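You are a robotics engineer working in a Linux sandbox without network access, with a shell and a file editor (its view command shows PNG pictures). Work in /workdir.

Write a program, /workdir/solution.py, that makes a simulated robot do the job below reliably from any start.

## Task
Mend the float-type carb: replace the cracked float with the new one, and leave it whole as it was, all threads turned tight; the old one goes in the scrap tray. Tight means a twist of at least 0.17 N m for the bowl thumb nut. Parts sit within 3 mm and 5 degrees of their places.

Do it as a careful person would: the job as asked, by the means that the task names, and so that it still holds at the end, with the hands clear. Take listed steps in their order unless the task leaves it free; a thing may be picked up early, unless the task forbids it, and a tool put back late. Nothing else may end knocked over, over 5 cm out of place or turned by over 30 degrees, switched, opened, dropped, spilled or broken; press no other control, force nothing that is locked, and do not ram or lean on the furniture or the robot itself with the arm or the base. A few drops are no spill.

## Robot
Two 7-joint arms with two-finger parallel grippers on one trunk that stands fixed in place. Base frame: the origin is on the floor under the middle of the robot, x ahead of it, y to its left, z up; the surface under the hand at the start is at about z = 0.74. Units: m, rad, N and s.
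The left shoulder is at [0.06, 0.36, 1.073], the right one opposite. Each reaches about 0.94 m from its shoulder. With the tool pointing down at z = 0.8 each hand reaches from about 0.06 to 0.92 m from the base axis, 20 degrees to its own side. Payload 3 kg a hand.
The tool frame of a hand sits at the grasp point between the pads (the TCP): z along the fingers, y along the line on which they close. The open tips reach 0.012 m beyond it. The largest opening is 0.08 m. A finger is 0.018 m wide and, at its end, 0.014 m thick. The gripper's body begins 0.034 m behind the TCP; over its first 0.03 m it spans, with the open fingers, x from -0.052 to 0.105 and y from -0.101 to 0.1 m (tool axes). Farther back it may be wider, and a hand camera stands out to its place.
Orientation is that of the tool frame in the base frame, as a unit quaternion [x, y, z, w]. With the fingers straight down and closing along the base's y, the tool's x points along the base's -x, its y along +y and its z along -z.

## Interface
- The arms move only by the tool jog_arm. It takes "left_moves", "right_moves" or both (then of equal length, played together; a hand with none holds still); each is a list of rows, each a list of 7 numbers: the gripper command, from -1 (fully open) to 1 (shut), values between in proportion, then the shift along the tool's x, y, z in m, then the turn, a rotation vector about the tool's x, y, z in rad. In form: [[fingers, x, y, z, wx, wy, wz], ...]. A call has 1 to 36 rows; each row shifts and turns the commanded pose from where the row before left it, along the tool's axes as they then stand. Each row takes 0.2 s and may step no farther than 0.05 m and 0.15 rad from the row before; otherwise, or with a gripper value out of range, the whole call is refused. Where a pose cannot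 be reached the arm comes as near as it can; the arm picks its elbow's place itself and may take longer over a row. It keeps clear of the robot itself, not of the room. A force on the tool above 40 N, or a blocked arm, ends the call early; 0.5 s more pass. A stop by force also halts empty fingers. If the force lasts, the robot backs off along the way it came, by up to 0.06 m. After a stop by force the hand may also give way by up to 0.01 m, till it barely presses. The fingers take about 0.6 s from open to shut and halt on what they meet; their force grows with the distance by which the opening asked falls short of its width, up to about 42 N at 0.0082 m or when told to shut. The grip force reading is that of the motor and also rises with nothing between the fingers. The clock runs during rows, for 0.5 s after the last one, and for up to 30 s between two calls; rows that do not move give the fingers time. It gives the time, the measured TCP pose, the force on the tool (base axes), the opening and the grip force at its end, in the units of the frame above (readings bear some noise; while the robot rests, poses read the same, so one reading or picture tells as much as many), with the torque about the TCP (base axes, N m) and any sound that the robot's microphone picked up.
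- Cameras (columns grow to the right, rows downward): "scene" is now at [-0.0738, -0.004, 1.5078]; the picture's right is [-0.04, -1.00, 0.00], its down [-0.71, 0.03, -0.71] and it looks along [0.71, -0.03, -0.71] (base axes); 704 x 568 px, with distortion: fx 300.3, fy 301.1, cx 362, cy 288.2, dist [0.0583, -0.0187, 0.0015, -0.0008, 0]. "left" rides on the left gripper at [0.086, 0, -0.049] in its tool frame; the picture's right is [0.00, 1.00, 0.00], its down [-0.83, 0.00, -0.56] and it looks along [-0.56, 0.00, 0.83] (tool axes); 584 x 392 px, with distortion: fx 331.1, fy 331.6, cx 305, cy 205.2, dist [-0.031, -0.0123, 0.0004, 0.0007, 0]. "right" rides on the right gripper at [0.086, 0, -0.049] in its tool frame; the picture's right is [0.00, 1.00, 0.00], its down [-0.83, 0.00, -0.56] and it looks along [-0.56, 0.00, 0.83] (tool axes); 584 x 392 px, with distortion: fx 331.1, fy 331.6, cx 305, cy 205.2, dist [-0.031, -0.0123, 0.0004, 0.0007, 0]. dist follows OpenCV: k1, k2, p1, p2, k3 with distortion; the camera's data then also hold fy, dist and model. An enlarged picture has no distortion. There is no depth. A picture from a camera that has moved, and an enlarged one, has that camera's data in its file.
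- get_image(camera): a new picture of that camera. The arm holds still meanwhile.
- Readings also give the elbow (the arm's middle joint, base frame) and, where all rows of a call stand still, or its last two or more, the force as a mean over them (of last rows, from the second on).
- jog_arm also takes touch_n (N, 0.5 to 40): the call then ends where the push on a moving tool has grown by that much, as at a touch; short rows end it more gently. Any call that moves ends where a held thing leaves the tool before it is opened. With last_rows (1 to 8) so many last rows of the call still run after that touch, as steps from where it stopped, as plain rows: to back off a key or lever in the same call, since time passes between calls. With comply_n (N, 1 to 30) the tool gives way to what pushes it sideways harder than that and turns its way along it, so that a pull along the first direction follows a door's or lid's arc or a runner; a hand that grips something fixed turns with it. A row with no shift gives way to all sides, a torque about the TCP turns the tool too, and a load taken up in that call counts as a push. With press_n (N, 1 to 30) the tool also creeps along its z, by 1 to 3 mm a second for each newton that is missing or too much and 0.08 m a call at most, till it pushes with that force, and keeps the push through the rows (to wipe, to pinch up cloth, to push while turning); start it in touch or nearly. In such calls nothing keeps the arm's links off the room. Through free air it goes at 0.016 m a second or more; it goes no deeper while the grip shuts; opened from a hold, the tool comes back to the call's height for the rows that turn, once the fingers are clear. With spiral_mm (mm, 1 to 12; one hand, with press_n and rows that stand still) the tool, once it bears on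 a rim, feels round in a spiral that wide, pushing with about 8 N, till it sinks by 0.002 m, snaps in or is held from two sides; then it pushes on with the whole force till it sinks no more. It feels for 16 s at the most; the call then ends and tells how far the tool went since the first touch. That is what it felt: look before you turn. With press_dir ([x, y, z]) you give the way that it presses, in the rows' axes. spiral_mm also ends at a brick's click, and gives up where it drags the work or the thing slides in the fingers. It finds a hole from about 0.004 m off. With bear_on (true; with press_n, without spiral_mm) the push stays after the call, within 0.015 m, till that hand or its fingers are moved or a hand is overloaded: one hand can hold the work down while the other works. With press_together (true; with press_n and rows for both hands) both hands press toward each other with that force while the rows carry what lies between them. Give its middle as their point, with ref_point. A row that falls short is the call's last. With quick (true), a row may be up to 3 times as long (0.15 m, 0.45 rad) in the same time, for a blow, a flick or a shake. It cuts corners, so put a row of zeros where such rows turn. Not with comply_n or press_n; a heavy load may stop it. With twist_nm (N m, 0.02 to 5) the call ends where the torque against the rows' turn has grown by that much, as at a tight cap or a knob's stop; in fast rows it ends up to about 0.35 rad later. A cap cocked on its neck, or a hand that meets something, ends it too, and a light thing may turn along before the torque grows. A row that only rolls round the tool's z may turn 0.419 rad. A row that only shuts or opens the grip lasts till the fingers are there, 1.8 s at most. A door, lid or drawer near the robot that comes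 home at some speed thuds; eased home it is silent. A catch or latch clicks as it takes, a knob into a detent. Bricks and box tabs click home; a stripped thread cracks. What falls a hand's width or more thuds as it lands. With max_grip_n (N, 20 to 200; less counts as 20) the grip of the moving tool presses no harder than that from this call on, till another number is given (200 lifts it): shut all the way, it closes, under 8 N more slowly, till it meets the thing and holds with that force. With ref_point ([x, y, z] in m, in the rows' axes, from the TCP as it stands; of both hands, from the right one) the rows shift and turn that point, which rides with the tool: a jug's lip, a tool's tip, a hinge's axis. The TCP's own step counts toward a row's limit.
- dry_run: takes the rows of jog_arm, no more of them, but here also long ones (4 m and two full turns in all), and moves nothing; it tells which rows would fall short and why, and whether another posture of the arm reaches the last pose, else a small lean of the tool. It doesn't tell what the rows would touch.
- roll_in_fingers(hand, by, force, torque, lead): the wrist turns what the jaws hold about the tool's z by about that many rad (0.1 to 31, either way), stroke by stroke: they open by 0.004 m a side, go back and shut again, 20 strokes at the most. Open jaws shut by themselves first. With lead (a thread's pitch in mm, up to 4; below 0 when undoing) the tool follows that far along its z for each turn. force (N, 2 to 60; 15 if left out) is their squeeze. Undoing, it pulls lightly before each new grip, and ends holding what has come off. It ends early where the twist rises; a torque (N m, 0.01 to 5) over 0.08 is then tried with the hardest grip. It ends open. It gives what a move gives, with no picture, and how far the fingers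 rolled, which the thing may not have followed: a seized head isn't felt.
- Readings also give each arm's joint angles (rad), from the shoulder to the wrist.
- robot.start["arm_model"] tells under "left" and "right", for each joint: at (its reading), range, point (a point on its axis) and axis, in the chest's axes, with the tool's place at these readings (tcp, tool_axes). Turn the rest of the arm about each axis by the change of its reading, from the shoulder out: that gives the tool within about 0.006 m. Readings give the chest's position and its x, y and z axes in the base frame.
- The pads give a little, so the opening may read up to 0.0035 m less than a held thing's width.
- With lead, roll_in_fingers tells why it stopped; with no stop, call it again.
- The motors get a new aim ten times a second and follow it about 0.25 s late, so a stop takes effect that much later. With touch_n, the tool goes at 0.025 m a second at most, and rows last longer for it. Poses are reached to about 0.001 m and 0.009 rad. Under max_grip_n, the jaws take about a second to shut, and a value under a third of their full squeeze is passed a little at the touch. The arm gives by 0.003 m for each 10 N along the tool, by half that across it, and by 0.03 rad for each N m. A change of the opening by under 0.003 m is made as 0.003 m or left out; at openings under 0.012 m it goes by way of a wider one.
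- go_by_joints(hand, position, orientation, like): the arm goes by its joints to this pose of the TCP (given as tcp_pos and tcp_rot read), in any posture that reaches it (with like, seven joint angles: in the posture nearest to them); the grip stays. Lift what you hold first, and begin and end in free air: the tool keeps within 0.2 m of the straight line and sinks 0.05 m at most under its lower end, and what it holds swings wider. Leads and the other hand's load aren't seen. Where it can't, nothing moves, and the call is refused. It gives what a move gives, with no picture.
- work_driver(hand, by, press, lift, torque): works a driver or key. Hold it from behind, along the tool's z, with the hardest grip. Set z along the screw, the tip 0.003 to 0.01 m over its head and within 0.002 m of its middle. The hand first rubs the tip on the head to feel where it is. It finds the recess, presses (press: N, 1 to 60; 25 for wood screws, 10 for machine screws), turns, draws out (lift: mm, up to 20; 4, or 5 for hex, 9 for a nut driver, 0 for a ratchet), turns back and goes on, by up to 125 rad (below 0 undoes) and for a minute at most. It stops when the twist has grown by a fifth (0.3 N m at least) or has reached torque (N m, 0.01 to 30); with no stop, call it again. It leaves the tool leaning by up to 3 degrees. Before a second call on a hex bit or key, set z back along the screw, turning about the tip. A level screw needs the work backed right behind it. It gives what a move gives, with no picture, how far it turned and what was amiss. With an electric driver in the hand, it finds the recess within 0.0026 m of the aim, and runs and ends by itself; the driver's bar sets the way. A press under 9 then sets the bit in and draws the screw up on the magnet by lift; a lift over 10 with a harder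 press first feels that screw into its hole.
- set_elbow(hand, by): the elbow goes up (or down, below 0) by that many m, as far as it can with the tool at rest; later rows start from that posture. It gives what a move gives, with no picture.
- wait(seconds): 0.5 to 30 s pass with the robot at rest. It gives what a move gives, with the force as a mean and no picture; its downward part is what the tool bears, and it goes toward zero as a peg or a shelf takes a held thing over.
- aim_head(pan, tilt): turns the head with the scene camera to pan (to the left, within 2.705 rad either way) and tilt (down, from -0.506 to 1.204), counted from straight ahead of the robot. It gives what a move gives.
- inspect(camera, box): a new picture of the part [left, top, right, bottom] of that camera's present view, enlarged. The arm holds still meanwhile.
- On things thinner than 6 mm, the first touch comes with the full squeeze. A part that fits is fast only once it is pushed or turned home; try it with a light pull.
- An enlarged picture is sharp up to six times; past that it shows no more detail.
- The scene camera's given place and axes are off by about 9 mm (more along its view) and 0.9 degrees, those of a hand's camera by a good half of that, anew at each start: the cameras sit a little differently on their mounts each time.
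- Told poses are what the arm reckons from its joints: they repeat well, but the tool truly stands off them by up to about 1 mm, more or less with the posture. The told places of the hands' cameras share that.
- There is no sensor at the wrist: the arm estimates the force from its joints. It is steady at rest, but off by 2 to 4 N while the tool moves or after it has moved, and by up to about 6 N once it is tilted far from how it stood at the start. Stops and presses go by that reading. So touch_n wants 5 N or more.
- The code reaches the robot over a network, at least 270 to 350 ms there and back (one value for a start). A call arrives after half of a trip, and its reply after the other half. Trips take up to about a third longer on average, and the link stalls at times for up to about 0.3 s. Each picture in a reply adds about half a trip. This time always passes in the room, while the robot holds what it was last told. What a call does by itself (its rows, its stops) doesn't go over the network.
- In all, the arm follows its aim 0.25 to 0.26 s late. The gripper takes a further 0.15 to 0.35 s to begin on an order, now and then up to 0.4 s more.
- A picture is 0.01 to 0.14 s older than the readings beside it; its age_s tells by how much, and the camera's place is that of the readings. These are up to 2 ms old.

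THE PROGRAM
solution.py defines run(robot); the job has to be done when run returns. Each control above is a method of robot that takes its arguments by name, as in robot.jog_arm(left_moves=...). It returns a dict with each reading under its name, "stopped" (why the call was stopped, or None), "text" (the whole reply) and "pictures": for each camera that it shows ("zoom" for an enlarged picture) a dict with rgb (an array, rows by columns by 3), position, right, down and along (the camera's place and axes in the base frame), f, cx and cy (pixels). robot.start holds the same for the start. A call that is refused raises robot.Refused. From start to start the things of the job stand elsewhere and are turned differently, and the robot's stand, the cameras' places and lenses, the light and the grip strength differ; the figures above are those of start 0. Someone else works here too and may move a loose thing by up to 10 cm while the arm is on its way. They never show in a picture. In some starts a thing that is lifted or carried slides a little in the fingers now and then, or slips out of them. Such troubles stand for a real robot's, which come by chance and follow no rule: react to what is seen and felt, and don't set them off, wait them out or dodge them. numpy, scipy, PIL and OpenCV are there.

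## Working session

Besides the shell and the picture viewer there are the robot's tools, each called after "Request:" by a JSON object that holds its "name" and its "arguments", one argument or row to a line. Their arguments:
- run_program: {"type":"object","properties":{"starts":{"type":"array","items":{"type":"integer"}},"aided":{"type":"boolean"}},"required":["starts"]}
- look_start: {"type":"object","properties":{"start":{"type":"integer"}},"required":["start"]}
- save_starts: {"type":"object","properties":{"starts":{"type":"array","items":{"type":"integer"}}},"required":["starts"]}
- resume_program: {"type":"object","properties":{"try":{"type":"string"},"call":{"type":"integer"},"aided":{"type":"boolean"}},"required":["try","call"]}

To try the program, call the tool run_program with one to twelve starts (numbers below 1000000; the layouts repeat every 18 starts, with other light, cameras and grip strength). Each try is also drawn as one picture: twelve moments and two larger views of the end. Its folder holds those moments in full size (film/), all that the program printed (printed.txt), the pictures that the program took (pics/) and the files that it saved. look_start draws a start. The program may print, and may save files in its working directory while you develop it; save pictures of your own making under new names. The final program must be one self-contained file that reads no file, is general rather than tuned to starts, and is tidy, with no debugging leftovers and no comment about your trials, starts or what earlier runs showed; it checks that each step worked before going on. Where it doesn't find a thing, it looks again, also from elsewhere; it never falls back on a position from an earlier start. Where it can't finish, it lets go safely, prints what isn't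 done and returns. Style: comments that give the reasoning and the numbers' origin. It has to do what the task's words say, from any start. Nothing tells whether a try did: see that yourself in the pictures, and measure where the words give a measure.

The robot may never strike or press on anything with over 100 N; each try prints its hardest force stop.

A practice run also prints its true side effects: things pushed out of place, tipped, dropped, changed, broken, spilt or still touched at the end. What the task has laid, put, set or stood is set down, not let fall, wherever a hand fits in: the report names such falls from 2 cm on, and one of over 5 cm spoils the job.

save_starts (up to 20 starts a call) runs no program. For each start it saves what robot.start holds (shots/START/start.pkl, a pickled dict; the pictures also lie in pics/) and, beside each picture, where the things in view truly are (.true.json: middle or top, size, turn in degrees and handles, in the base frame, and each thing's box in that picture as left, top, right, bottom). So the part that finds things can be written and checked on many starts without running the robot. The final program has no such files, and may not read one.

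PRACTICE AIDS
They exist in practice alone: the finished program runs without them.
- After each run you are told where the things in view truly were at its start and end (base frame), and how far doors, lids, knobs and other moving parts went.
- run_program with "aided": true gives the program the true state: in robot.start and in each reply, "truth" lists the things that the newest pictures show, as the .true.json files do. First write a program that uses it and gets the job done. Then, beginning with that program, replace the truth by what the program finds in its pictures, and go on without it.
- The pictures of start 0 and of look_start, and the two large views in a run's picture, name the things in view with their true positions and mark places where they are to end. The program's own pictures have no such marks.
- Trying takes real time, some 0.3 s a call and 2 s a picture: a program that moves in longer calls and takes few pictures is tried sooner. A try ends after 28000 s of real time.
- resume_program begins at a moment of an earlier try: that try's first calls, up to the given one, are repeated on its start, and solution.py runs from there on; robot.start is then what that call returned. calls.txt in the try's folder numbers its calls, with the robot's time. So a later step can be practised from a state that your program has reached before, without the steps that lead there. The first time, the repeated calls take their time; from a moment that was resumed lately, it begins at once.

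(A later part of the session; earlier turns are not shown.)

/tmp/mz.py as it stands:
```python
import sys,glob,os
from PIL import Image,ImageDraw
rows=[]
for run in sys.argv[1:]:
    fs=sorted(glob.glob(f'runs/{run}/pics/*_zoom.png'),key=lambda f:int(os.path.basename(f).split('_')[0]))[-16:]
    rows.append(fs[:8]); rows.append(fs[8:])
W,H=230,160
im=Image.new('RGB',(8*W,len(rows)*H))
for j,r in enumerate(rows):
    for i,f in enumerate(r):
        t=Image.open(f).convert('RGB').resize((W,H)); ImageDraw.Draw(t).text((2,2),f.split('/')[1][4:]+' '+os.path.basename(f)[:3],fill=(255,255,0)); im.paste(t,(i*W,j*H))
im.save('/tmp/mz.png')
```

View /tmp/mz.png

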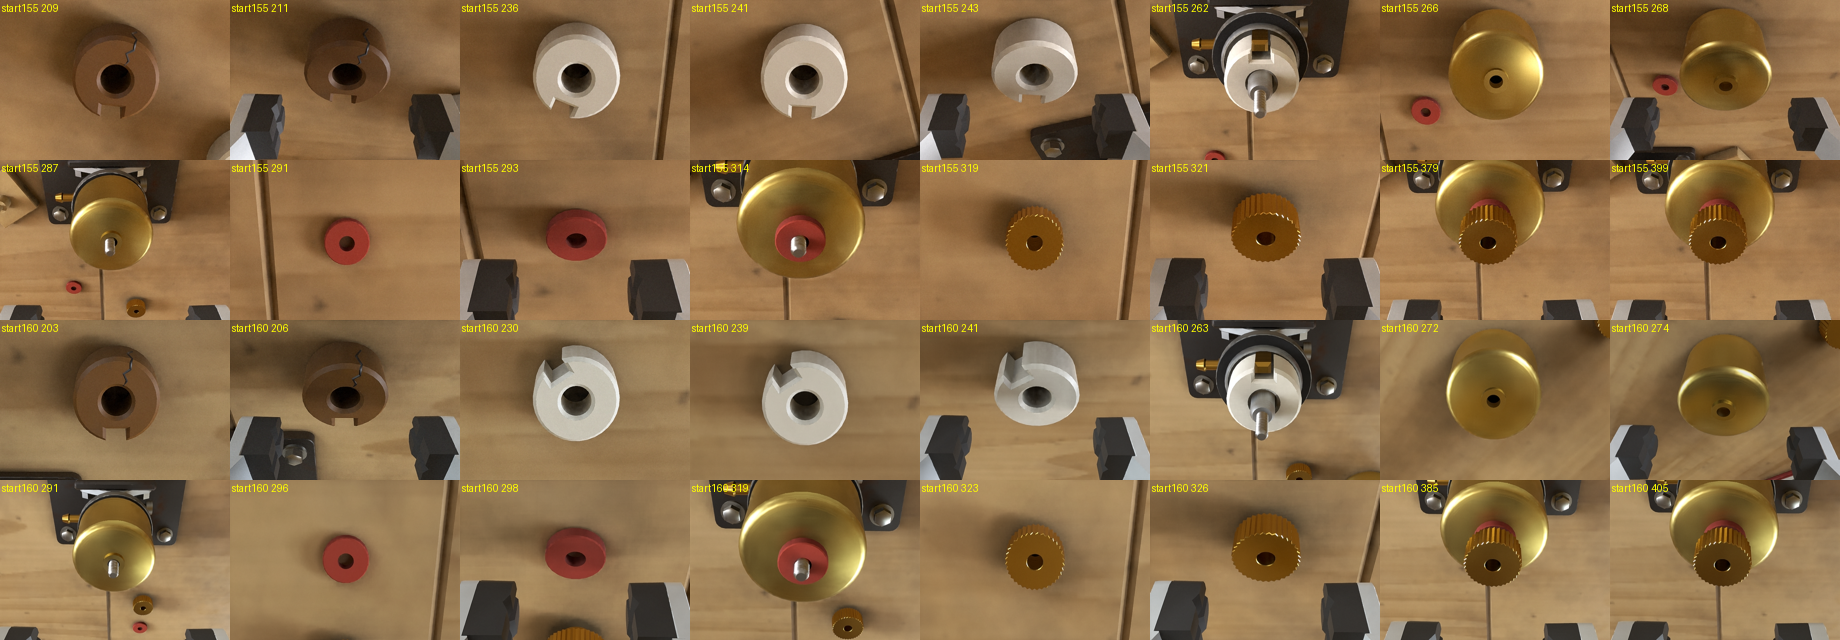

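Request:
{"name": "run_program", "arguments": {
  "starts": [166,167,168,169,170,171,172,173,174,175,176,177],
  "aided": false
}}

```text
start 166: the program ran to its end; ended at 764 s after 390 calls; force stops 0; side effects: none; picture: runs/048_start166/film.png
truly, at the start (base frame, m): new float middle [0.748, 0.095, 0.749], turned -28.0 degrees; float bowl middle [0.67, 0.0, 0.817], turned -90.0 degrees; fiber washer middle [0.67, 0.0, 0.838], turned -90.0 degrees; bowl thumb nut middle [0.67, 0.0, 0.847], turned -90.0 degrees; scrap tray top [0.658, -0.136, 0.744], turned -124.0 degrees; push rod middle [0.773, 0.271, 0.801], turned -90.0 degrees; push rod middle [0.774, 0.321, 0.801], turned -90.0 degrees; scrap tray middle [0.658, -0.136, 0.754], turned -124.0 degrees; head nut middle [0.59, 0.33, 0.748], turned -90.0 degrees; rocker arm middle [0.685, 0.295, 0.746], turned -90.0 degrees; washer peg middle [0.672, 0.202, 0.754], turned -106.0 degrees; rocker arm middle [0.685, 0.35, 0.746], turned -90.0 degrees; push rod stand middle [0.775, 0.295, 0.758], turned -90.0 degrees; head nut middle [0.59, 0.38, 0.748], turned -90.0 degrees; rocker nut middle [0.65, 0.415, 0.749], turned -90.0 degrees; soccer ball middle [0.882, 0.392, 0.842], turned -97.0 degrees
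truly, at the end (base frame, m): new float middle [0.67, 0.0, 0.811], turned -90.0 degrees; float bowl middle [0.67, 0.0, 0.817], turned -90.0 degrees; fiber washer middle [0.67, 0.0, 0.838], turned -90.0 degrees; bowl thumb nut middle [0.67, 0.0, 0.847], turned -26.0 degrees; cracked float middle [0.657, -0.132, 0.753], turned 14.0 degrees; scrap tray top [0.658, -0.136, 0.744], turned -124.0 degrees; head nut middle [0.59, 0.48, 0.748], turned -90.0 degrees; head nut middle [0.59, 0.43, 0.748], turned -90.0 degrees; head nut middle [0.59, 0.38, 0.748], turned -90.0 degrees; head nut middle [0.59, 0.33, 0.748], turned -90.0 degrees; rocker nut middle [0.65, 0.47, 0.749], turned -90.0 degrees; rocker nut middle [0.65, 0.415, 0.749], turned -90.0 degrees; blue valve spring middle [0.71, 0.47, 0.752], turned -90.0 degrees; blue valve spring middle [0.71, 0.415, 0.752], turned -90.0 degrees; rocker arm middle [0.685, 0.35, 0.746], turned -90.0 degrees
The new float is in, the thumb nut is tight and the cracked float lies in the scrap tray.

start 167: the program ran to its end; ended at 804 s after 401 calls; force stops 0; side effects: none; picture: runs/048_start167/film.png
truly, at the start (base frame, m): new float middle [0.74, 0.115, 0.749], turned -72.0 degrees; float bowl middle [0.67, -0.1, 0.817], turned -90.0 degrees; fiber washer middle [0.67, -0.1, 0.838], turned -90.0 degrees; bowl thumb nut middle [0.67, -0.1, 0.847], turned -90.0 degrees; scrap tray top [0.709, -0.216, 0.744], turned -76.0 degrees; push rod middle [0.773, 0.171, 0.801], turned -90.0 degrees; head nut middle [0.59, 0.23, 0.748], turned -90.0 degrees; push rod middle [0.774, 0.221, 0.801], turned -90.0 degrees; rocker arm middle [0.685, 0.195, 0.746], turned -90.0 degrees; head nut middle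 [0.59, 0.28, 0.748], turned -90.0 degrees; rocker arm middle [0.685, 0.25, 0.746], turned -90.0 degrees; push rod stand middle [0.775, 0.195, 0.758], turned -90.0 degrees; rocker nut middle [0.65, 0.315, 0.749], turned -90.0 degrees; head nut middle [0.59, 0.33, 0.748], turned -90.0 degrees; soccer ball middle [0.883, 0.188, 0.842], turned -85.0 degrees; scrap tray middle [0.709, -0.216, 0.754], turned -76.0 degrees
truly, at the end (base frame, m): new float middle [0.67, -0.1, 0.811], turned -90.0 degrees; float bowl middle [0.67, -0.101, 0.817], turned -90.0 degrees; fiber washer middle [0.67, -0.101, 0.838], turned -110.0 degrees; bowl thumb nut middle [0.67, -0.1, 0.847], turned 59.0 degrees; cracked float middle [0.706, -0.215, 0.753], turned -118.0 degrees; scrap tray top [0.709, -0.216, 0.744], turned -76.0 degrees; head nut middle [0.59, 0.38, 0.748], turned -90.0 degrees; head nut middle [0.59, 0.33, 0.748], turned -90.0 degrees; rocker nut middle [0.65, 0.37, 0.749], turned -90.0 degrees; head nut middle [0.59, 0.28, 0.748], turned -90.0 degrees; rocker nut middle [0.65, 0.315, 0.749], turned -90.0 degrees; head nut middle [0.59, 0.23, 0.748], turned -90.0 degrees; blue valve spring middle [0.71, 0.37, 0.752], turned -90.0 degrees
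The thumb nut slipped out of the fingers.
The new float is in, the thumb nut is tight and the cracked float lies in the scrap tray.

start 168: the program ran to its end; ended at 678 s after 327 calls; force stops 0; side effects: none; picture: runs/048_start168/film.png
truly, at the start (base frame, m): new float middle [0.608, 0.034, 0.749], turned 30.0 degrees; float bowl middle [0.72, 0.05, 0.817], turned -90.0 degrees; fiber washer middle [0.72, 0.05, 0.838], turned -90.0 degrees; bowl thumb nut middle [0.72, 0.05, 0.847], turned -90.0 degrees; scrap tray top [0.733, -0.093, 0.744], turned -123.0 degrees; head nut middle [0.64, 0.38, 0.748], turned -90.0 degrees; head nut middle [0.64, 0.43, 0.748], turned -90.0 degrees; rocker arm middle [0.735, 0.345, 0.746], turned -90.0 degrees; head nut middle [0.64, 0.48, 0.748], turned -90.0 degrees; push rod middle [0.823, 0.321, 0.801], turned -90.0 degrees; rocker nut middle [0.7, 0.465, 0.749], turned -90.0 degrees; rocker arm middle [0.735, 0.4, 0.746], turned -90.0 degrees; push rod middle [0.824, 0.371, 0.801], turned -90.0 degrees; head nut middle [0.64, 0.53, 0.748], turned -90.0 degrees; rocker nut middle [0.7, 0.52, 0.749], turned -90.0 degrees; blue valve spring middle [0.76, 0.465, 0.752], turned -90.0 degrees
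truly, at the end (base frame, m): new float middle [0.72, 0.05, 0.811], turned -90.0 degrees; float bowl middle [0.72, 0.05, 0.817], turned -90.0 degrees; fiber washer middle [0.721, 0.05, 0.838], turned -90.0 degrees; bowl thumb nut middle [0.72, 0.05, 0.847], turned -44.0 degrees; cracked float middle [0.731, -0.09, 0.753], turned -78.0 degrees; scrap tray top [0.733, -0.093, 0.744], turned -123.0 degrees; head nut middle [0.64, 0.48, 0.748], turned -90.0 degrees; head nut middle [0.64, 0.43, 0.748], turned -90.0 degrees; head nut middle [0.64, 0.53, 0.748], turned -90.0 degrees; head nut middle [0.64, 0.38, 0.748], turned -90.0 degrees; rocker nut middle [0.7, 0.465, 0.749], turned -90.0 degrees; rocker nut middle [0.7, 0.52, 0.749], turned -90.0 degrees
The new float is in, the thumb nut is tight and the cracked float lies in the scrap tray.

start 169: the program ran to its end; ended at 714 s after 358 calls; force stops 0; side effects: none; picture: runs/048_start169/film.png
truly, at the start (base frame, m): new float middle [0.489, 0.056, 0.749], turned 130.0 degrees; float bowl middle [0.67, -0.05, 0.817], turned -90.0 degrees; fiber washer middle [0.67, -0.05, 0.838], turned -90.0 degrees; bowl thumb nut middle [0.67, -0.05, 0.847], turned -90.0 degrees; scrap tray top [0.628, -0.277, 0.744], turned -116.0 degrees; scrap tray middle [0.628, -0.277, 0.754], turned -116.0 degrees; head nut middle [0.59, 0.28, 0.748], turned -90.0 degrees; head nut middle [0.59, 0.33, 0.748], turned -90.0 degrees; rocker arm middle [0.685, 0.245, 0.746], turned -90.0 degrees; head nut middle [0.59, 0.38, 0.748], turned -90.0 degrees; washer peg middle [0.691, 0.141, 0.754], turned -74.0 degrees; push rod middle [0.773, 0.221, 0.801], turned -90.0 degrees; rocker nut middle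 [0.65, 0.365, 0.749], turned -90.0 degrees; rocker arm middle [0.685, 0.3, 0.746], turned -90.0 degrees; push rod middle [0.774, 0.271, 0.801], turned -90.0 degrees; head nut middle [0.59, 0.43, 0.748], turned -90.0 degrees
truly, at the end (base frame, m): new float middle [0.67, -0.05, 0.811], turned -90.0 degrees; float bowl middle [0.671, -0.05, 0.817], turned -89.0 degrees; fiber washer middle [0.671, -0.05, 0.838], turned -90.0 degrees; bowl thumb nut middle [0.67, -0.05, 0.847], turned -49.0 degrees; cracked float middle [0.627, -0.275, 0.753], turned -73.0 degrees; scrap tray top [0.628, -0.277, 0.744], turned -116.0 degrees; head nut middle [0.59, 0.43, 0.748], turned -90.0 degrees; head nut middle [0.59, 0.38, 0.748], turned -90.0 degrees; head nut middle [0.59, 0.33, 0.748], turned -90.0 degrees; rocker nut middle [0.65, 0.42, 0.749], turned -90.0 degrees; rocker nut middle [0.65, 0.365, 0.749], turned -90.0 degrees; head nut middle [0.59, 0.28, 0.748], turned -90.0 degrees; scrap tray middle [0.628, -0.277, 0.754], turned -116.0 degrees; blue valve spring middle [0.71, 0.42, 0.752], turned -90.0 degrees; blue valve spring middle [0.71, 0.365, 0.752], turned -90.0 degrees
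The new float is in, the thumb nut is tight and the cracked float lies in the scrap tray.

start 170: the program ran to its end; ended at 733 s after 367 calls; force stops 0; side effects: none; picture: runs/048_start170/film.png
truly, at the start (base frame, m): new float middle [0.681, 0.205, 0.749], turned -74.0 degrees; float bowl middle [0.67, 0.0, 0.817], turned -90.0 degrees; fiber washer middle [0.67, 0.0, 0.838], turned -90.0 degrees; bowl thumb nut middle [0.67, 0.0, 0.847], turned -90.0 degrees; scrap tray top [0.671, -0.195, 0.744], turned -96.0 degrees; scrap tray middle [0.671, -0.195, 0.754], turned -96.0 degrees; push rod middle [0.773, 0.271, 0.801], turned -90.0 degrees; push rod middle [0.774, 0.321, 0.801], turned -90.0 degrees; head nut middle [0.59, 0.33, 0.748], turned -90.0 degrees; rocker arm middle [0.685, 0.295, 0.746], turned -90.0 degrees; head nut middle [0.59, 0.38, 0.748], turned -90.0 degrees; carburetor leaflet middle [0.895, -0.019, 0.873], turned -88.0 degrees; rocker arm middle [0.685, 0.35, 0.746], turned -90.0 degrees; push rod stand middle [0.775, 0.295, 0.758], turned -90.0 degrees; washer peg middle [0.669, 0.091, 0.754], turned -103.0 degrees; rocker nut middle [0.65, 0.415, 0.749], turned -90.0 degrees
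truly, at the end (base frame, m): new float middle [0.67, 0.0, 0.811], turned -91.0 degrees; float bowl middle [0.671, 0.0, 0.817], turned -90.0 degrees; fiber washer middle [0.671, 0.0, 0.838], turned -90.0 degrees; bowl thumb nut middle [0.67, 0.0, 0.847], turned -48.0 degrees; cracked float middle [0.668, -0.195, 0.753], turned -40.0 degrees; scrap tray top [0.671, -0.195, 0.744], turned -96.0 degrees; head nut middle [0.59, 0.48, 0.748], turned -90.0 degrees; head nut middle [0.59, 0.43, 0.748], turned -90.0 degrees; head nut middle [0.59, 0.38, 0.748], turned -90.0 degrees; head nut middle [0.59, 0.33, 0.748], turned -90.0 degrees; rocker nut middle [0.65, 0.47, 0.749], turned -90.0 degrees; rocker nut middle [0.65, 0.415, 0.749], turned -90.0 degrees; blue valve spring middle [0.71, 0.47, 0.752], turned -90.0 degrees; blue valve spring middle [0.71, 0.415, 0.752], turned -90.0 degrees; rocker arm middle [0.685, 0.35, 0.746], turned -90.0 degrees
The cracked float slipped out of the fingers.
The new float is in, the thumb nut is tight and the cracked float lies in the scrap tray.

start 171: the program ran to its end; ended at 741 s after 374 calls; force stops 0; side effects: none; picture: runs/048_start171/film.png
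truly, at the start (base frame, m): new float middle [0.665, 0.086, 0.749], turned -70.0 degrees; float bowl middle [0.77, 0.0, 0.817], turned -90.0 degrees; fiber washer middle [0.77, 0.0, 0.838], turned -90.0 degrees; bowl thumb nut middle [0.77, 0.0, 0.847], turned -90.0 degrees; scrap tray top [0.699, -0.177, 0.744], turned -119.0 degrees; head nut middle [0.69, 0.33, 0.748], turned -90.0 degrees; head nut middle [0.69, 0.38, 0.748], turned -90.0 degrees; washer peg middle [0.754, 0.186, 0.754], turned -127.0 degrees; rocker arm middle [0.785, 0.295, 0.746], turned -90.0 degrees; head nut middle [0.69, 0.43, 0.748], turned -90.0 degrees; push rod middle [0.873, 0.271, 0.801], turned -90.0 degrees; rocker arm middle [0.785, 0.35, 0.746], turned -90.0 degrees; rocker nut middle [0.75, 0.415, 0.749], turned -90.0 degrees; push rod middle [0.874, 0.32, 0.801], turned -90.0 degrees; head nut middle [0.69, 0.48, 0.748], turned -90.0 degrees; blue valve spring middle [0.81, 0.415, 0.752], turned -90.0 degrees
truly, at the end (base frame, m): float bowl middle [0.77, -0.001, 0.817], turned -90.0 degrees; fiber washer middle [0.77, -0.001, 0.838], turned -90.0 degrees; bowl thumb nut middle [0.77, 0.0, 0.847], turned -42.0 degrees; cracked float middle [0.698, -0.175, 0.753], turned -40.0 degrees; scrap tray top [0.699, -0.177, 0.744], turned -119.0 degrees; head nut middle [0.69, 0.48, 0.748], turned -90.0 degrees; head nut middle [0.69, 0.43, 0.748], turned -90.0 degrees; head nut middle [0.69, 0.38, 0.748], turned -90.0 degrees; head nut middle [0.69, 0.33, 0.748], turned -90.0 degrees
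The new float is in, the thumb nut is tight and the cracked float lies in the scrap tray.

start 172: the program ran to its end; ended at 843 s after 389 calls; force stops 0; side effects: none; picture: runs/048_start172/film.png
truly, at the start (base frame, m): new float middle [0.549, 0.151, 0.749], turned 35.0 degrees; float bowl middle [0.67, 0.05, 0.817], turned -90.0 degrees; fiber washer middle [0.67, 0.05, 0.838], turned -90.0 degrees; bowl thumb nut middle [0.67, 0.05, 0.847], turned -90.0 degrees; scrap tray top [0.604, -0.067, 0.744], turned -104.0 degrees; scrap tray middle [0.604, -0.067, 0.754], turned -104.0 degrees; washer peg middle [0.656, 0.148, 0.754], turned -58.0 degrees; head nut middle [0.59, 0.38, 0.748], turned -90.0 degrees; push rod middle [0.773, 0.321, 0.801], turned -90.0 degrees; rocker arm middle [0.685, 0.345, 0.746], turned -90.0 degrees; head nut middle [0.59, 0.43, 0.748], turned -90.0 degrees; push rod middle [0.774, 0.371, 0.801], turned -90.0 degrees; rocker arm middle [0.685, 0.4, 0.746], turned -90.0 degrees; head nut middle [0.59, 0.48, 0.748], turned -90.0 degrees; push rod stand middle [0.775, 0.345, 0.758], turned -90.0 degrees; rocker nut middle [0.65, 0.465, 0.749], turned -90.0 degrees
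truly, at the end (base frame, m): new float middle [0.67, 0.05, 0.811], turned -89.0 degrees; float bowl middle [0.669, 0.05, 0.817], turned -84.0 degrees; fiber washer middle [0.67, 0.05, 0.838], turned -90.0 degrees; bowl thumb nut middle [0.67, 0.05, 0.847], turned -35.0 degrees; cracked float middle [0.604, -0.064, 0.753], turned -147.0 degrees; scrap tray top [0.604, -0.067, 0.744], turned -104.0 degrees; head nut middle [0.59, 0.48, 0.748], turned -90.0 degrees; head nut middle [0.59, 0.43, 0.748], turned -90.0 degrees; head nut middle [0.59, 0.53, 0.748], turned -90.0 degrees; head nut middle [0.59, 0.38, 0.748], turned -90.0 degrees; rocker nut middle [0.65, 0.465, 0.749], turned -90.0 degrees; rocker nut middle [0.65, 0.52, 0.749], turned -90.0 degrees; rocker arm middle [0.685, 0.4, 0.746], turned -90.0 degrees; blue valve spring middle [0.71, 0.465, 0.752], turned -90.0 degrees; blue valve spring middle [0.71, 0.52, 0.752], turned -90.0 degrees; rocker arm middle [0.685, 0.345, 0.746], turned -90.0 degrees
The new float is in, the thumb nut is tight and the cracked float lies in the scrap tray.

start 173: the program ran to its end; ended at 684 s after 342 calls; force stops 0; side effects: none; picture: runs/048_start173/film.png
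truly, at the start (base frame, m): new float middle [0.612, 0.065, 0.749], turned -114.0 degrees; float bowl middle [0.72, 0.1, 0.817], turned -90.0 degrees; fiber washer middle [0.72, 0.1, 0.838], turned -90.0 degrees; bowl thumb nut middle [0.72, 0.1, 0.847], turned -90.0 degrees; scrap tray top [0.743, -0.102, 0.744], turned -120.0 degrees; scrap tray middle [0.743, -0.102, 0.754], turned -120.0 degrees; washer peg middle [0.705, 0.2, 0.754], turned -59.0 degrees; head nut middle [0.64, 0.43, 0.748], turned -90.0 degrees; push rod middle [0.823, 0.371, 0.801], turned -90.0 degrees; rocker arm middle [0.735, 0.395, 0.746], turned -90.0 degrees; push rod middle [0.824, 0.421, 0.801], turned -90.0 degrees; head nut middle [0.64, 0.48, 0.748], turned -90.0 degrees; rocker arm middle [0.735, 0.45, 0.746], turned -90.0 degrees; push rod stand middle [0.825, 0.395, 0.758], turned -90.0 degrees; rocker nut middle [0.7, 0.515, 0.749], turned -90.0 degrees; head nut middle [0.64, 0.53, 0.748], turned -90.0 degrees
truly, at the end (base frame, m): float bowl middle [0.72, 0.1, 0.817], turned -90.0 degrees; fiber washer middle [0.72, 0.1, 0.838], turned -90.0 degrees; bowl thumb nut middle [0.72, 0.1, 0.847], turned -46.0 degrees; cracked float middle [0.742, -0.1, 0.753], turned -72.0 degrees; scrap tray top [0.743, -0.102, 0.744], turned -120.0 degrees; head nut middle [0.64, 0.48, 0.748], turned -90.0 degrees; head nut middle [0.64, 0.43, 0.748], turned -90.0 degrees; head nut middle [0.64, 0.53, 0.748], turned -90.0 degrees; head nut middle [0.64, 0.58, 0.748], turned -90.0 degrees; rocker nut middle [0.7, 0.515, 0.749], turned -90.0 degrees; rocker nut middle [0.7, 0.57, 0.749], turned -90.0 degrees
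The new float is in, the thumb nut is tight and the cracked float lies in the scrap tray.

start 174: the program ran to its end; ended at 926 s after 492 calls; force stops 0; side effects: none; picture: runs/048_start174/film.png
truly, at the start (base frame, m): new float middle [0.603, 0.186, 0.749], turned 14.0 degrees; float bowl middle [0.67, 0.0, 0.817], turned -90.0 degrees; fiber washer middle [0.67, 0.0, 0.838], turned -90.0 degrees; bowl thumb nut middle [0.67, 0.0, 0.847], turned -90.0 degrees; scrap tray top [0.664, -0.238, 0.744], turned -76.0 degrees; head nut middle [0.59, 0.33, 0.748], turned -90.0 degrees; push rod middle [0.773, 0.271, 0.801], turned -90.0 degrees; push rod middle [0.774, 0.321, 0.801], turned -90.0 degrees; scrap tray middle [0.664, -0.238, 0.754], turned -76.0 degrees; head nut middle [0.59, 0.38, 0.748], turned -90.0 degrees; rocker arm middle [0.685, 0.295, 0.746], turned -90.0 degrees; rocker arm middle [0.685, 0.35, 0.746], turned -90.0 degrees; rocker nut middle [0.65, 0.415, 0.749], turned -90.0 degrees; head nut middle [0.59, 0.43, 0.748], turned -90.0 degrees; blue valve spring middle [0.71, 0.415, 0.752], turned -90.0 degrees; push rod stand middle [0.775, 0.295, 0.758], turned -90.0 degrees
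truly, at the end (base frame, m): new float middle [0.67, -0.001, 0.811], turned -90.0 degrees; float bowl middle [0.669, -0.001, 0.817], turned -90.0 degrees; fiber washer middle [0.671, 0.0, 0.838], turned -157.0 degrees; bowl thumb nut middle [0.67, 0.0, 0.847], turned -154.0 degrees; cracked float middle [0.661, -0.237, 0.753], turned -118.0 degrees; scrap tray top [0.664, -0.238, 0.744], turned -76.0 degrees; head nut middle [0.59, 0.48, 0.748], turned -90.0 degrees; head nut middle [0.59, 0.43, 0.748], turned -90.0 degrees; head nut middle [0.59, 0.38, 0.748], turned -90.0 degrees; head nut middle [0.59, 0.33, 0.748], turned -90.0 degrees; rocker nut middle [0.65, 0.47, 0.749], turned -90.0 degrees; rocker nut middle [0.65, 0.415, 0.749], turned -90.0 degrees; blue valve spring middle [0.71, 0.47, 0.752], turned -90.0 degrees; blue valve spring middle [0.71, 0.415, 0.752], turned -90.0 degrees; rocker arm middle [0.685, 0.35, 0.746], turned -90.0 degrees
The fibre washer slipped out of the fingers.
The fibre washer slipped out of the fingers.
The thumb nut slipped out of the fingers.
The thumb nut slipped out of the fingers.
The new float is in, the thumb nut is tight and the cracked float lies in the scrap tray.

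start 175: the program ran to its end; ended at 629 s after 304 calls; force stops 0; side effects: none; picture: runs/048_start175/film.png
truly, at the start (base frame, m): new float middle [0.643, 0.101, 0.749], turned 76.0 degrees; float bowl middle [0.72, 0.1, 0.817], turned -90.0 degrees; fiber washer middle [0.72, 0.1, 0.838], turned -90.0 degrees; bowl thumb nut middle [0.72, 0.1, 0.847], turned -90.0 degrees; scrap tray top [0.658, -0.036, 0.744], turned -65.0 degrees; washer peg middle [0.673, 0.265, 0.754], turned -54.0 degrees; head nut middle [0.64, 0.43, 0.748], turned -90.0 degrees; rocker arm middle [0.735, 0.395, 0.746], turned -90.0 degrees; head nut middle [0.64, 0.48, 0.748], turned -90.0 degrees; push rod middle [0.823, 0.371, 0.801], turned -90.0 degrees; scrap tray middle [0.658, -0.036, 0.754], turned -65.0 degrees; rocker arm middle [0.735, 0.45, 0.746], turned -90.0 degrees; push rod middle [0.824, 0.421, 0.801], turned -90.0 degrees; head nut middle [0.64, 0.53, 0.748], turned -90.0 degrees; rocker nut middle [0.7, 0.515, 0.749], turned -90.0 degrees; push rod stand middle [0.825, 0.395, 0.758], turned -90.0 degrees
truly, at the end (base frame, m): float bowl middle [0.72, 0.101, 0.817], turned -90.0 degrees; fiber washer middle [0.72, 0.1, 0.838], turned -89.0 degrees; bowl thumb nut middle [0.72, 0.1, 0.847], turned -21.0 degrees; cracked float middle [0.656, -0.032, 0.753], turned -109.0 degrees; scrap tray top [0.658, -0.036, 0.744], turned -65.0 degrees; head nut middle [0.64, 0.48, 0.748], turned -90.0 degrees; head nut middle [0.64, 0.43, 0.748], turned -90.0 degrees; head nut middle [0.64, 0.53, 0.748], turned -90.0 degrees; head nut middle [0.64, 0.58, 0.748], turned -90.0 degrees; rocker nut middle [0.7, 0.515, 0.749], turned -90.0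 degrees; rocker nut middle [0.7, 0.57, 0.749], turned -90.0 degrees
The new float is in, the thumb nut is tight and the cracked float lies in the scrap tray.

start 176: the program ran to its end; ended at 725 s after 362 calls; force stops 0; side effects: none; picture: runs/048_start176/film.png
truly, at the start (base frame, m): new float middle [0.709, 0.176, 0.749], turned -85.0 degrees; float bowl middle [0.67, -0.05, 0.817], turned -90.0 degrees; fiber washer middle [0.67, -0.05, 0.838], turned -90.0 degrees; bowl thumb nut middle [0.67, -0.05, 0.847], turned -90.0 degrees; scrap tray top [0.619, -0.274, 0.744], turned -89.0 degrees; head nut middle [0.59, 0.28, 0.748], turned -90.0 degrees; push rod middle [0.773, 0.221, 0.801], turned -90.0 degrees; push rod middle [0.774, 0.271, 0.801], turned -90.0 degrees; head nut middle [0.59, 0.33, 0.748], turned -90.0 degrees; rocker arm middle [0.685, 0.245, 0.746], turned -90.0 degrees; rocker arm middle [0.685, 0.3, 0.746], turned -90.0 degrees; scrap tray middle [0.619, -0.274, 0.754], turned -89.0 degrees; rocker nut middle [0.65, 0.365, 0.749], turned -90.0 degrees; head nut middle [0.59, 0.38, 0.748], turned -90.0 degrees; washer peg middle [0.692, 0.044, 0.754], turned -58.0 degrees; push rod stand middle [0.775, 0.245, 0.758], turned -90.0 degrees
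truly, at the end (base frame, m): new float middle [0.67, -0.05, 0.811], turned -90.0 degrees; float bowl middle [0.671, -0.05, 0.817], turned -90.0 degrees; fiber washer middle [0.67, -0.05, 0.838], turned -86.0 degrees; bowl thumb nut middle [0.67, -0.05, 0.847], turned 127.0 degrees; cracked float middle [0.617, -0.272, 0.753], turned -125.0 degrees; scrap tray top [0.619, -0.274, 0.744], turned -89.0 degrees; head nut middle [0.59, 0.43, 0.748], turned -90.0 degrees; head nut middle [0.59, 0.38, 0.748], turned -90.0 degrees; head nut middle [0.59, 0.33, 0.748], turned -90.0 degrees; rocker nut middle [0.65, 0.42, 0.749], turned -90.0 degrees; rocker nut middle [0.65, 0.365, 0.749], turned -90.0 degrees; head nut middle [0.59, 0.28, 0.748], turned -90.0 degrees; scrap tray middle [0.619, -0.274, 0.754], turned -89.0 degrees; blue valve spring middle [0.71, 0.42, 0.752], turned -90.0 degrees; blue valve spring middle [0.71, 0.365, 0.752], turned -90.0 degrees
The thumb nut slipped out of the fingers.
The new float slipped out of the fingers.
The new float is in, the thumb nut is tight and the cracked float lies in the scrap tray.

start 177: the program ran to its end; ended at 628 s after 307 calls; force stops 0; side effects: none; picture: runs/048_start177/film.png
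truly, at the start (base frame, m): new float middle [0.544, 0.015, 0.749], turned -25.0 degrees; float bowl middle [0.67, 0.0, 0.817], turned -90.0 degrees; fiber washer middle [0.67, 0.0, 0.838], turned -90.0 degrees; bowl thumb nut middle [0.67, 0.0, 0.847], turned -90.0 degrees; scrap tray top [0.705, -0.159, 0.744], turned -76.0 degrees; push rod middle [0.773, 0.271, 0.801], turned -90.0 degrees; push rod middle [0.774, 0.321, 0.801], turned -90.0 degrees; head nut middle [0.59, 0.33, 0.748], turned -90.0 degrees; rocker arm middle [0.685, 0.295, 0.746], turned -90.0 degrees; head nut middle [0.59, 0.38, 0.748], turned -90.0 degrees; rocker arm middle [0.685, 0.35, 0.746], turned -90.0 degrees; rocker nut middle [0.65, 0.415, 0.749], turned -90.0 degrees; push rod stand middle [0.775, 0.295, 0.758], turned -90.0 degrees; head nut middle [0.59, 0.43, 0.748], turned -90.0 degrees; blue valve spring middle [0.71, 0.415, 0.752], turned -90.0 degrees; soccer ball middle [0.882, 0.366, 0.842], turned -100.0 degrees
truly, at the end (base frame, m): new float middle [0.67, 0.0, 0.811], turned -90.0 degrees; float bowl middle [0.67, 0.0, 0.817], turned -90.0 degrees; fiber washer middle [0.671, 0.0, 0.838], turned -90.0 degrees; bowl thumb nut middle [0.67, 0.0, 0.847], turned -49.0 degrees; cracked float middle [0.702, -0.158, 0.753], turned -33.0 degrees; scrap tray top [0.705, -0.159, 0.744], turned -76.0 degrees; head nut middle [0.59, 0.48, 0.748], turned -90.0 degrees; head nut middle [0.59, 0.43, 0.748], turned -90.0 degrees; head nut middle [0.59, 0.38, 0.748], turned -90.0 degrees; head nut middle [0.59, 0.33, 0.748], turned -90.0 degrees; rocker nut middle [0.65, 0.47, 0.749], turned -90.0 degrees; rocker nut middle [0.65, 0.415, 0.749], turned -90.0 degrees; blue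 valve spring middle [0.71, 0.47, 0.752], turned -90.0 degrees; blue valve spring middle [0.71, 0.415, 0.752], turned -90.0 degrees; rocker arm middle [0.685, 0.35, 0.746], turned -90.0 degrees
The new float is in, the thumb nut is tight and the cracked float lies in the scrap tray.
```

```bash
cd /workdir; python /tmp/mz.py 048_start171 048_start173 048_start175; for d in runs/047_start* runs/048_start*; do echo "$(basename $d) slips=$(grep -c slipped $d/printed.txt) torque_tests=$(grep -c roll_in_fingers $d/calls.txt) same_file=$(cmp -s $d/solution.py solution.py && echo yes)"; done; cat runs/047_start*/printed.txt runs/048_start*/printed.txt | grep -c slipped; cmp solution.py dev/main.py && echo clean; grep -n "^import\|^from" solution.py; grep -n -i "start [0-9]\|trial\|practice\|debug\|TODO" solution.py
```

```text
047_start154 slips=0 torque_tests=2 same_file=yes
047_start155 slips=1 torque_tests=2 same_file=yes
047_start156 slips=0 torque_tests=2 same_file=yes
047_start157 slips=5 torque_tests=2 same_file=yes
047_start158 slips=3 torque_tests=2 same_file=yes
047_start159 slips=0 torque_tests=2 same_file=yes
047_start160 slips=0 torque_tests=2 same_file=yes
047_start161 slips=0 torque_tests=2 same_file=yes
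047_start162 slips=0 torque_tests=2 same_file=yes
047_start163 slips=1 torque_tests=2 same_file=yes
047_start164 slips=0 torque_tests=2 same_file=yes
047_start165 slips=1 torque_tests=2 same_file=yes
048_start166 slips=0 torque_tests=2 same_file=yes
048_start167 slips=1 torque_tests=2 same_file=yes
048_start168 slips=0 torque_tests=2 same_file=yes
048_start169 slips=0 torque_tests=2 same_file=yes
048_start170 slips=1 torque_tests=2 same_file=yes
048_start171 slips=0 torque_tests=2 same_file=yes
048_start172 slips=0 torque_tests=2 same_file=yes
048_start173 slips=0 torque_tests=2 same_file=yes
048_start174 slips=4 torque_tests=2 same_file=yes
048_start175 slips=0 torque_tests=2 same_file=yes
048_start176 slips=2 torque_tests=2 same_file=yes
048_start177 slips=0 torque_tests=2 same_file=yes
19
clean
14:from contextlib import suppress
15:from dataclasses import dataclass
16:from itertools import chain, cycle, islice, product
17:from typing import Callable, Optional
19:import cv2
20:import numpy as np
21:from scipy.optimize import least_squares
22:from scipy.spatial import KDTree
23:from scipy.spatial.transform import Rotation as Rot
```

View /tmp/mz.png

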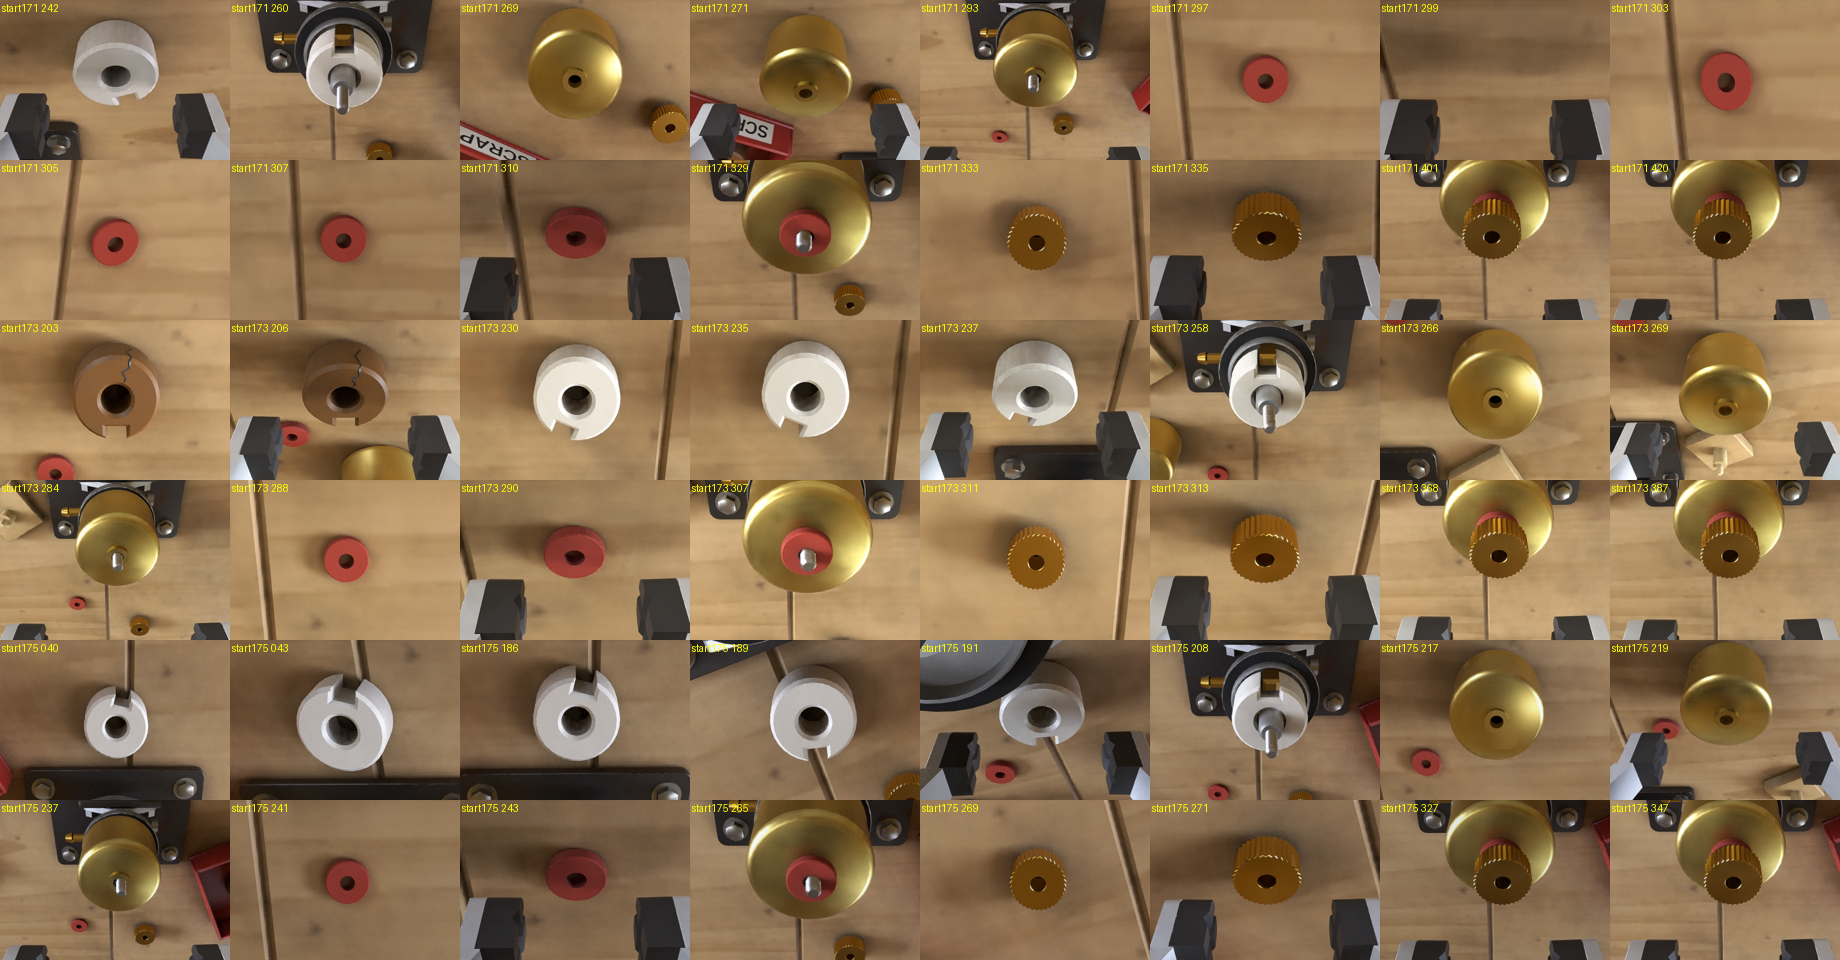

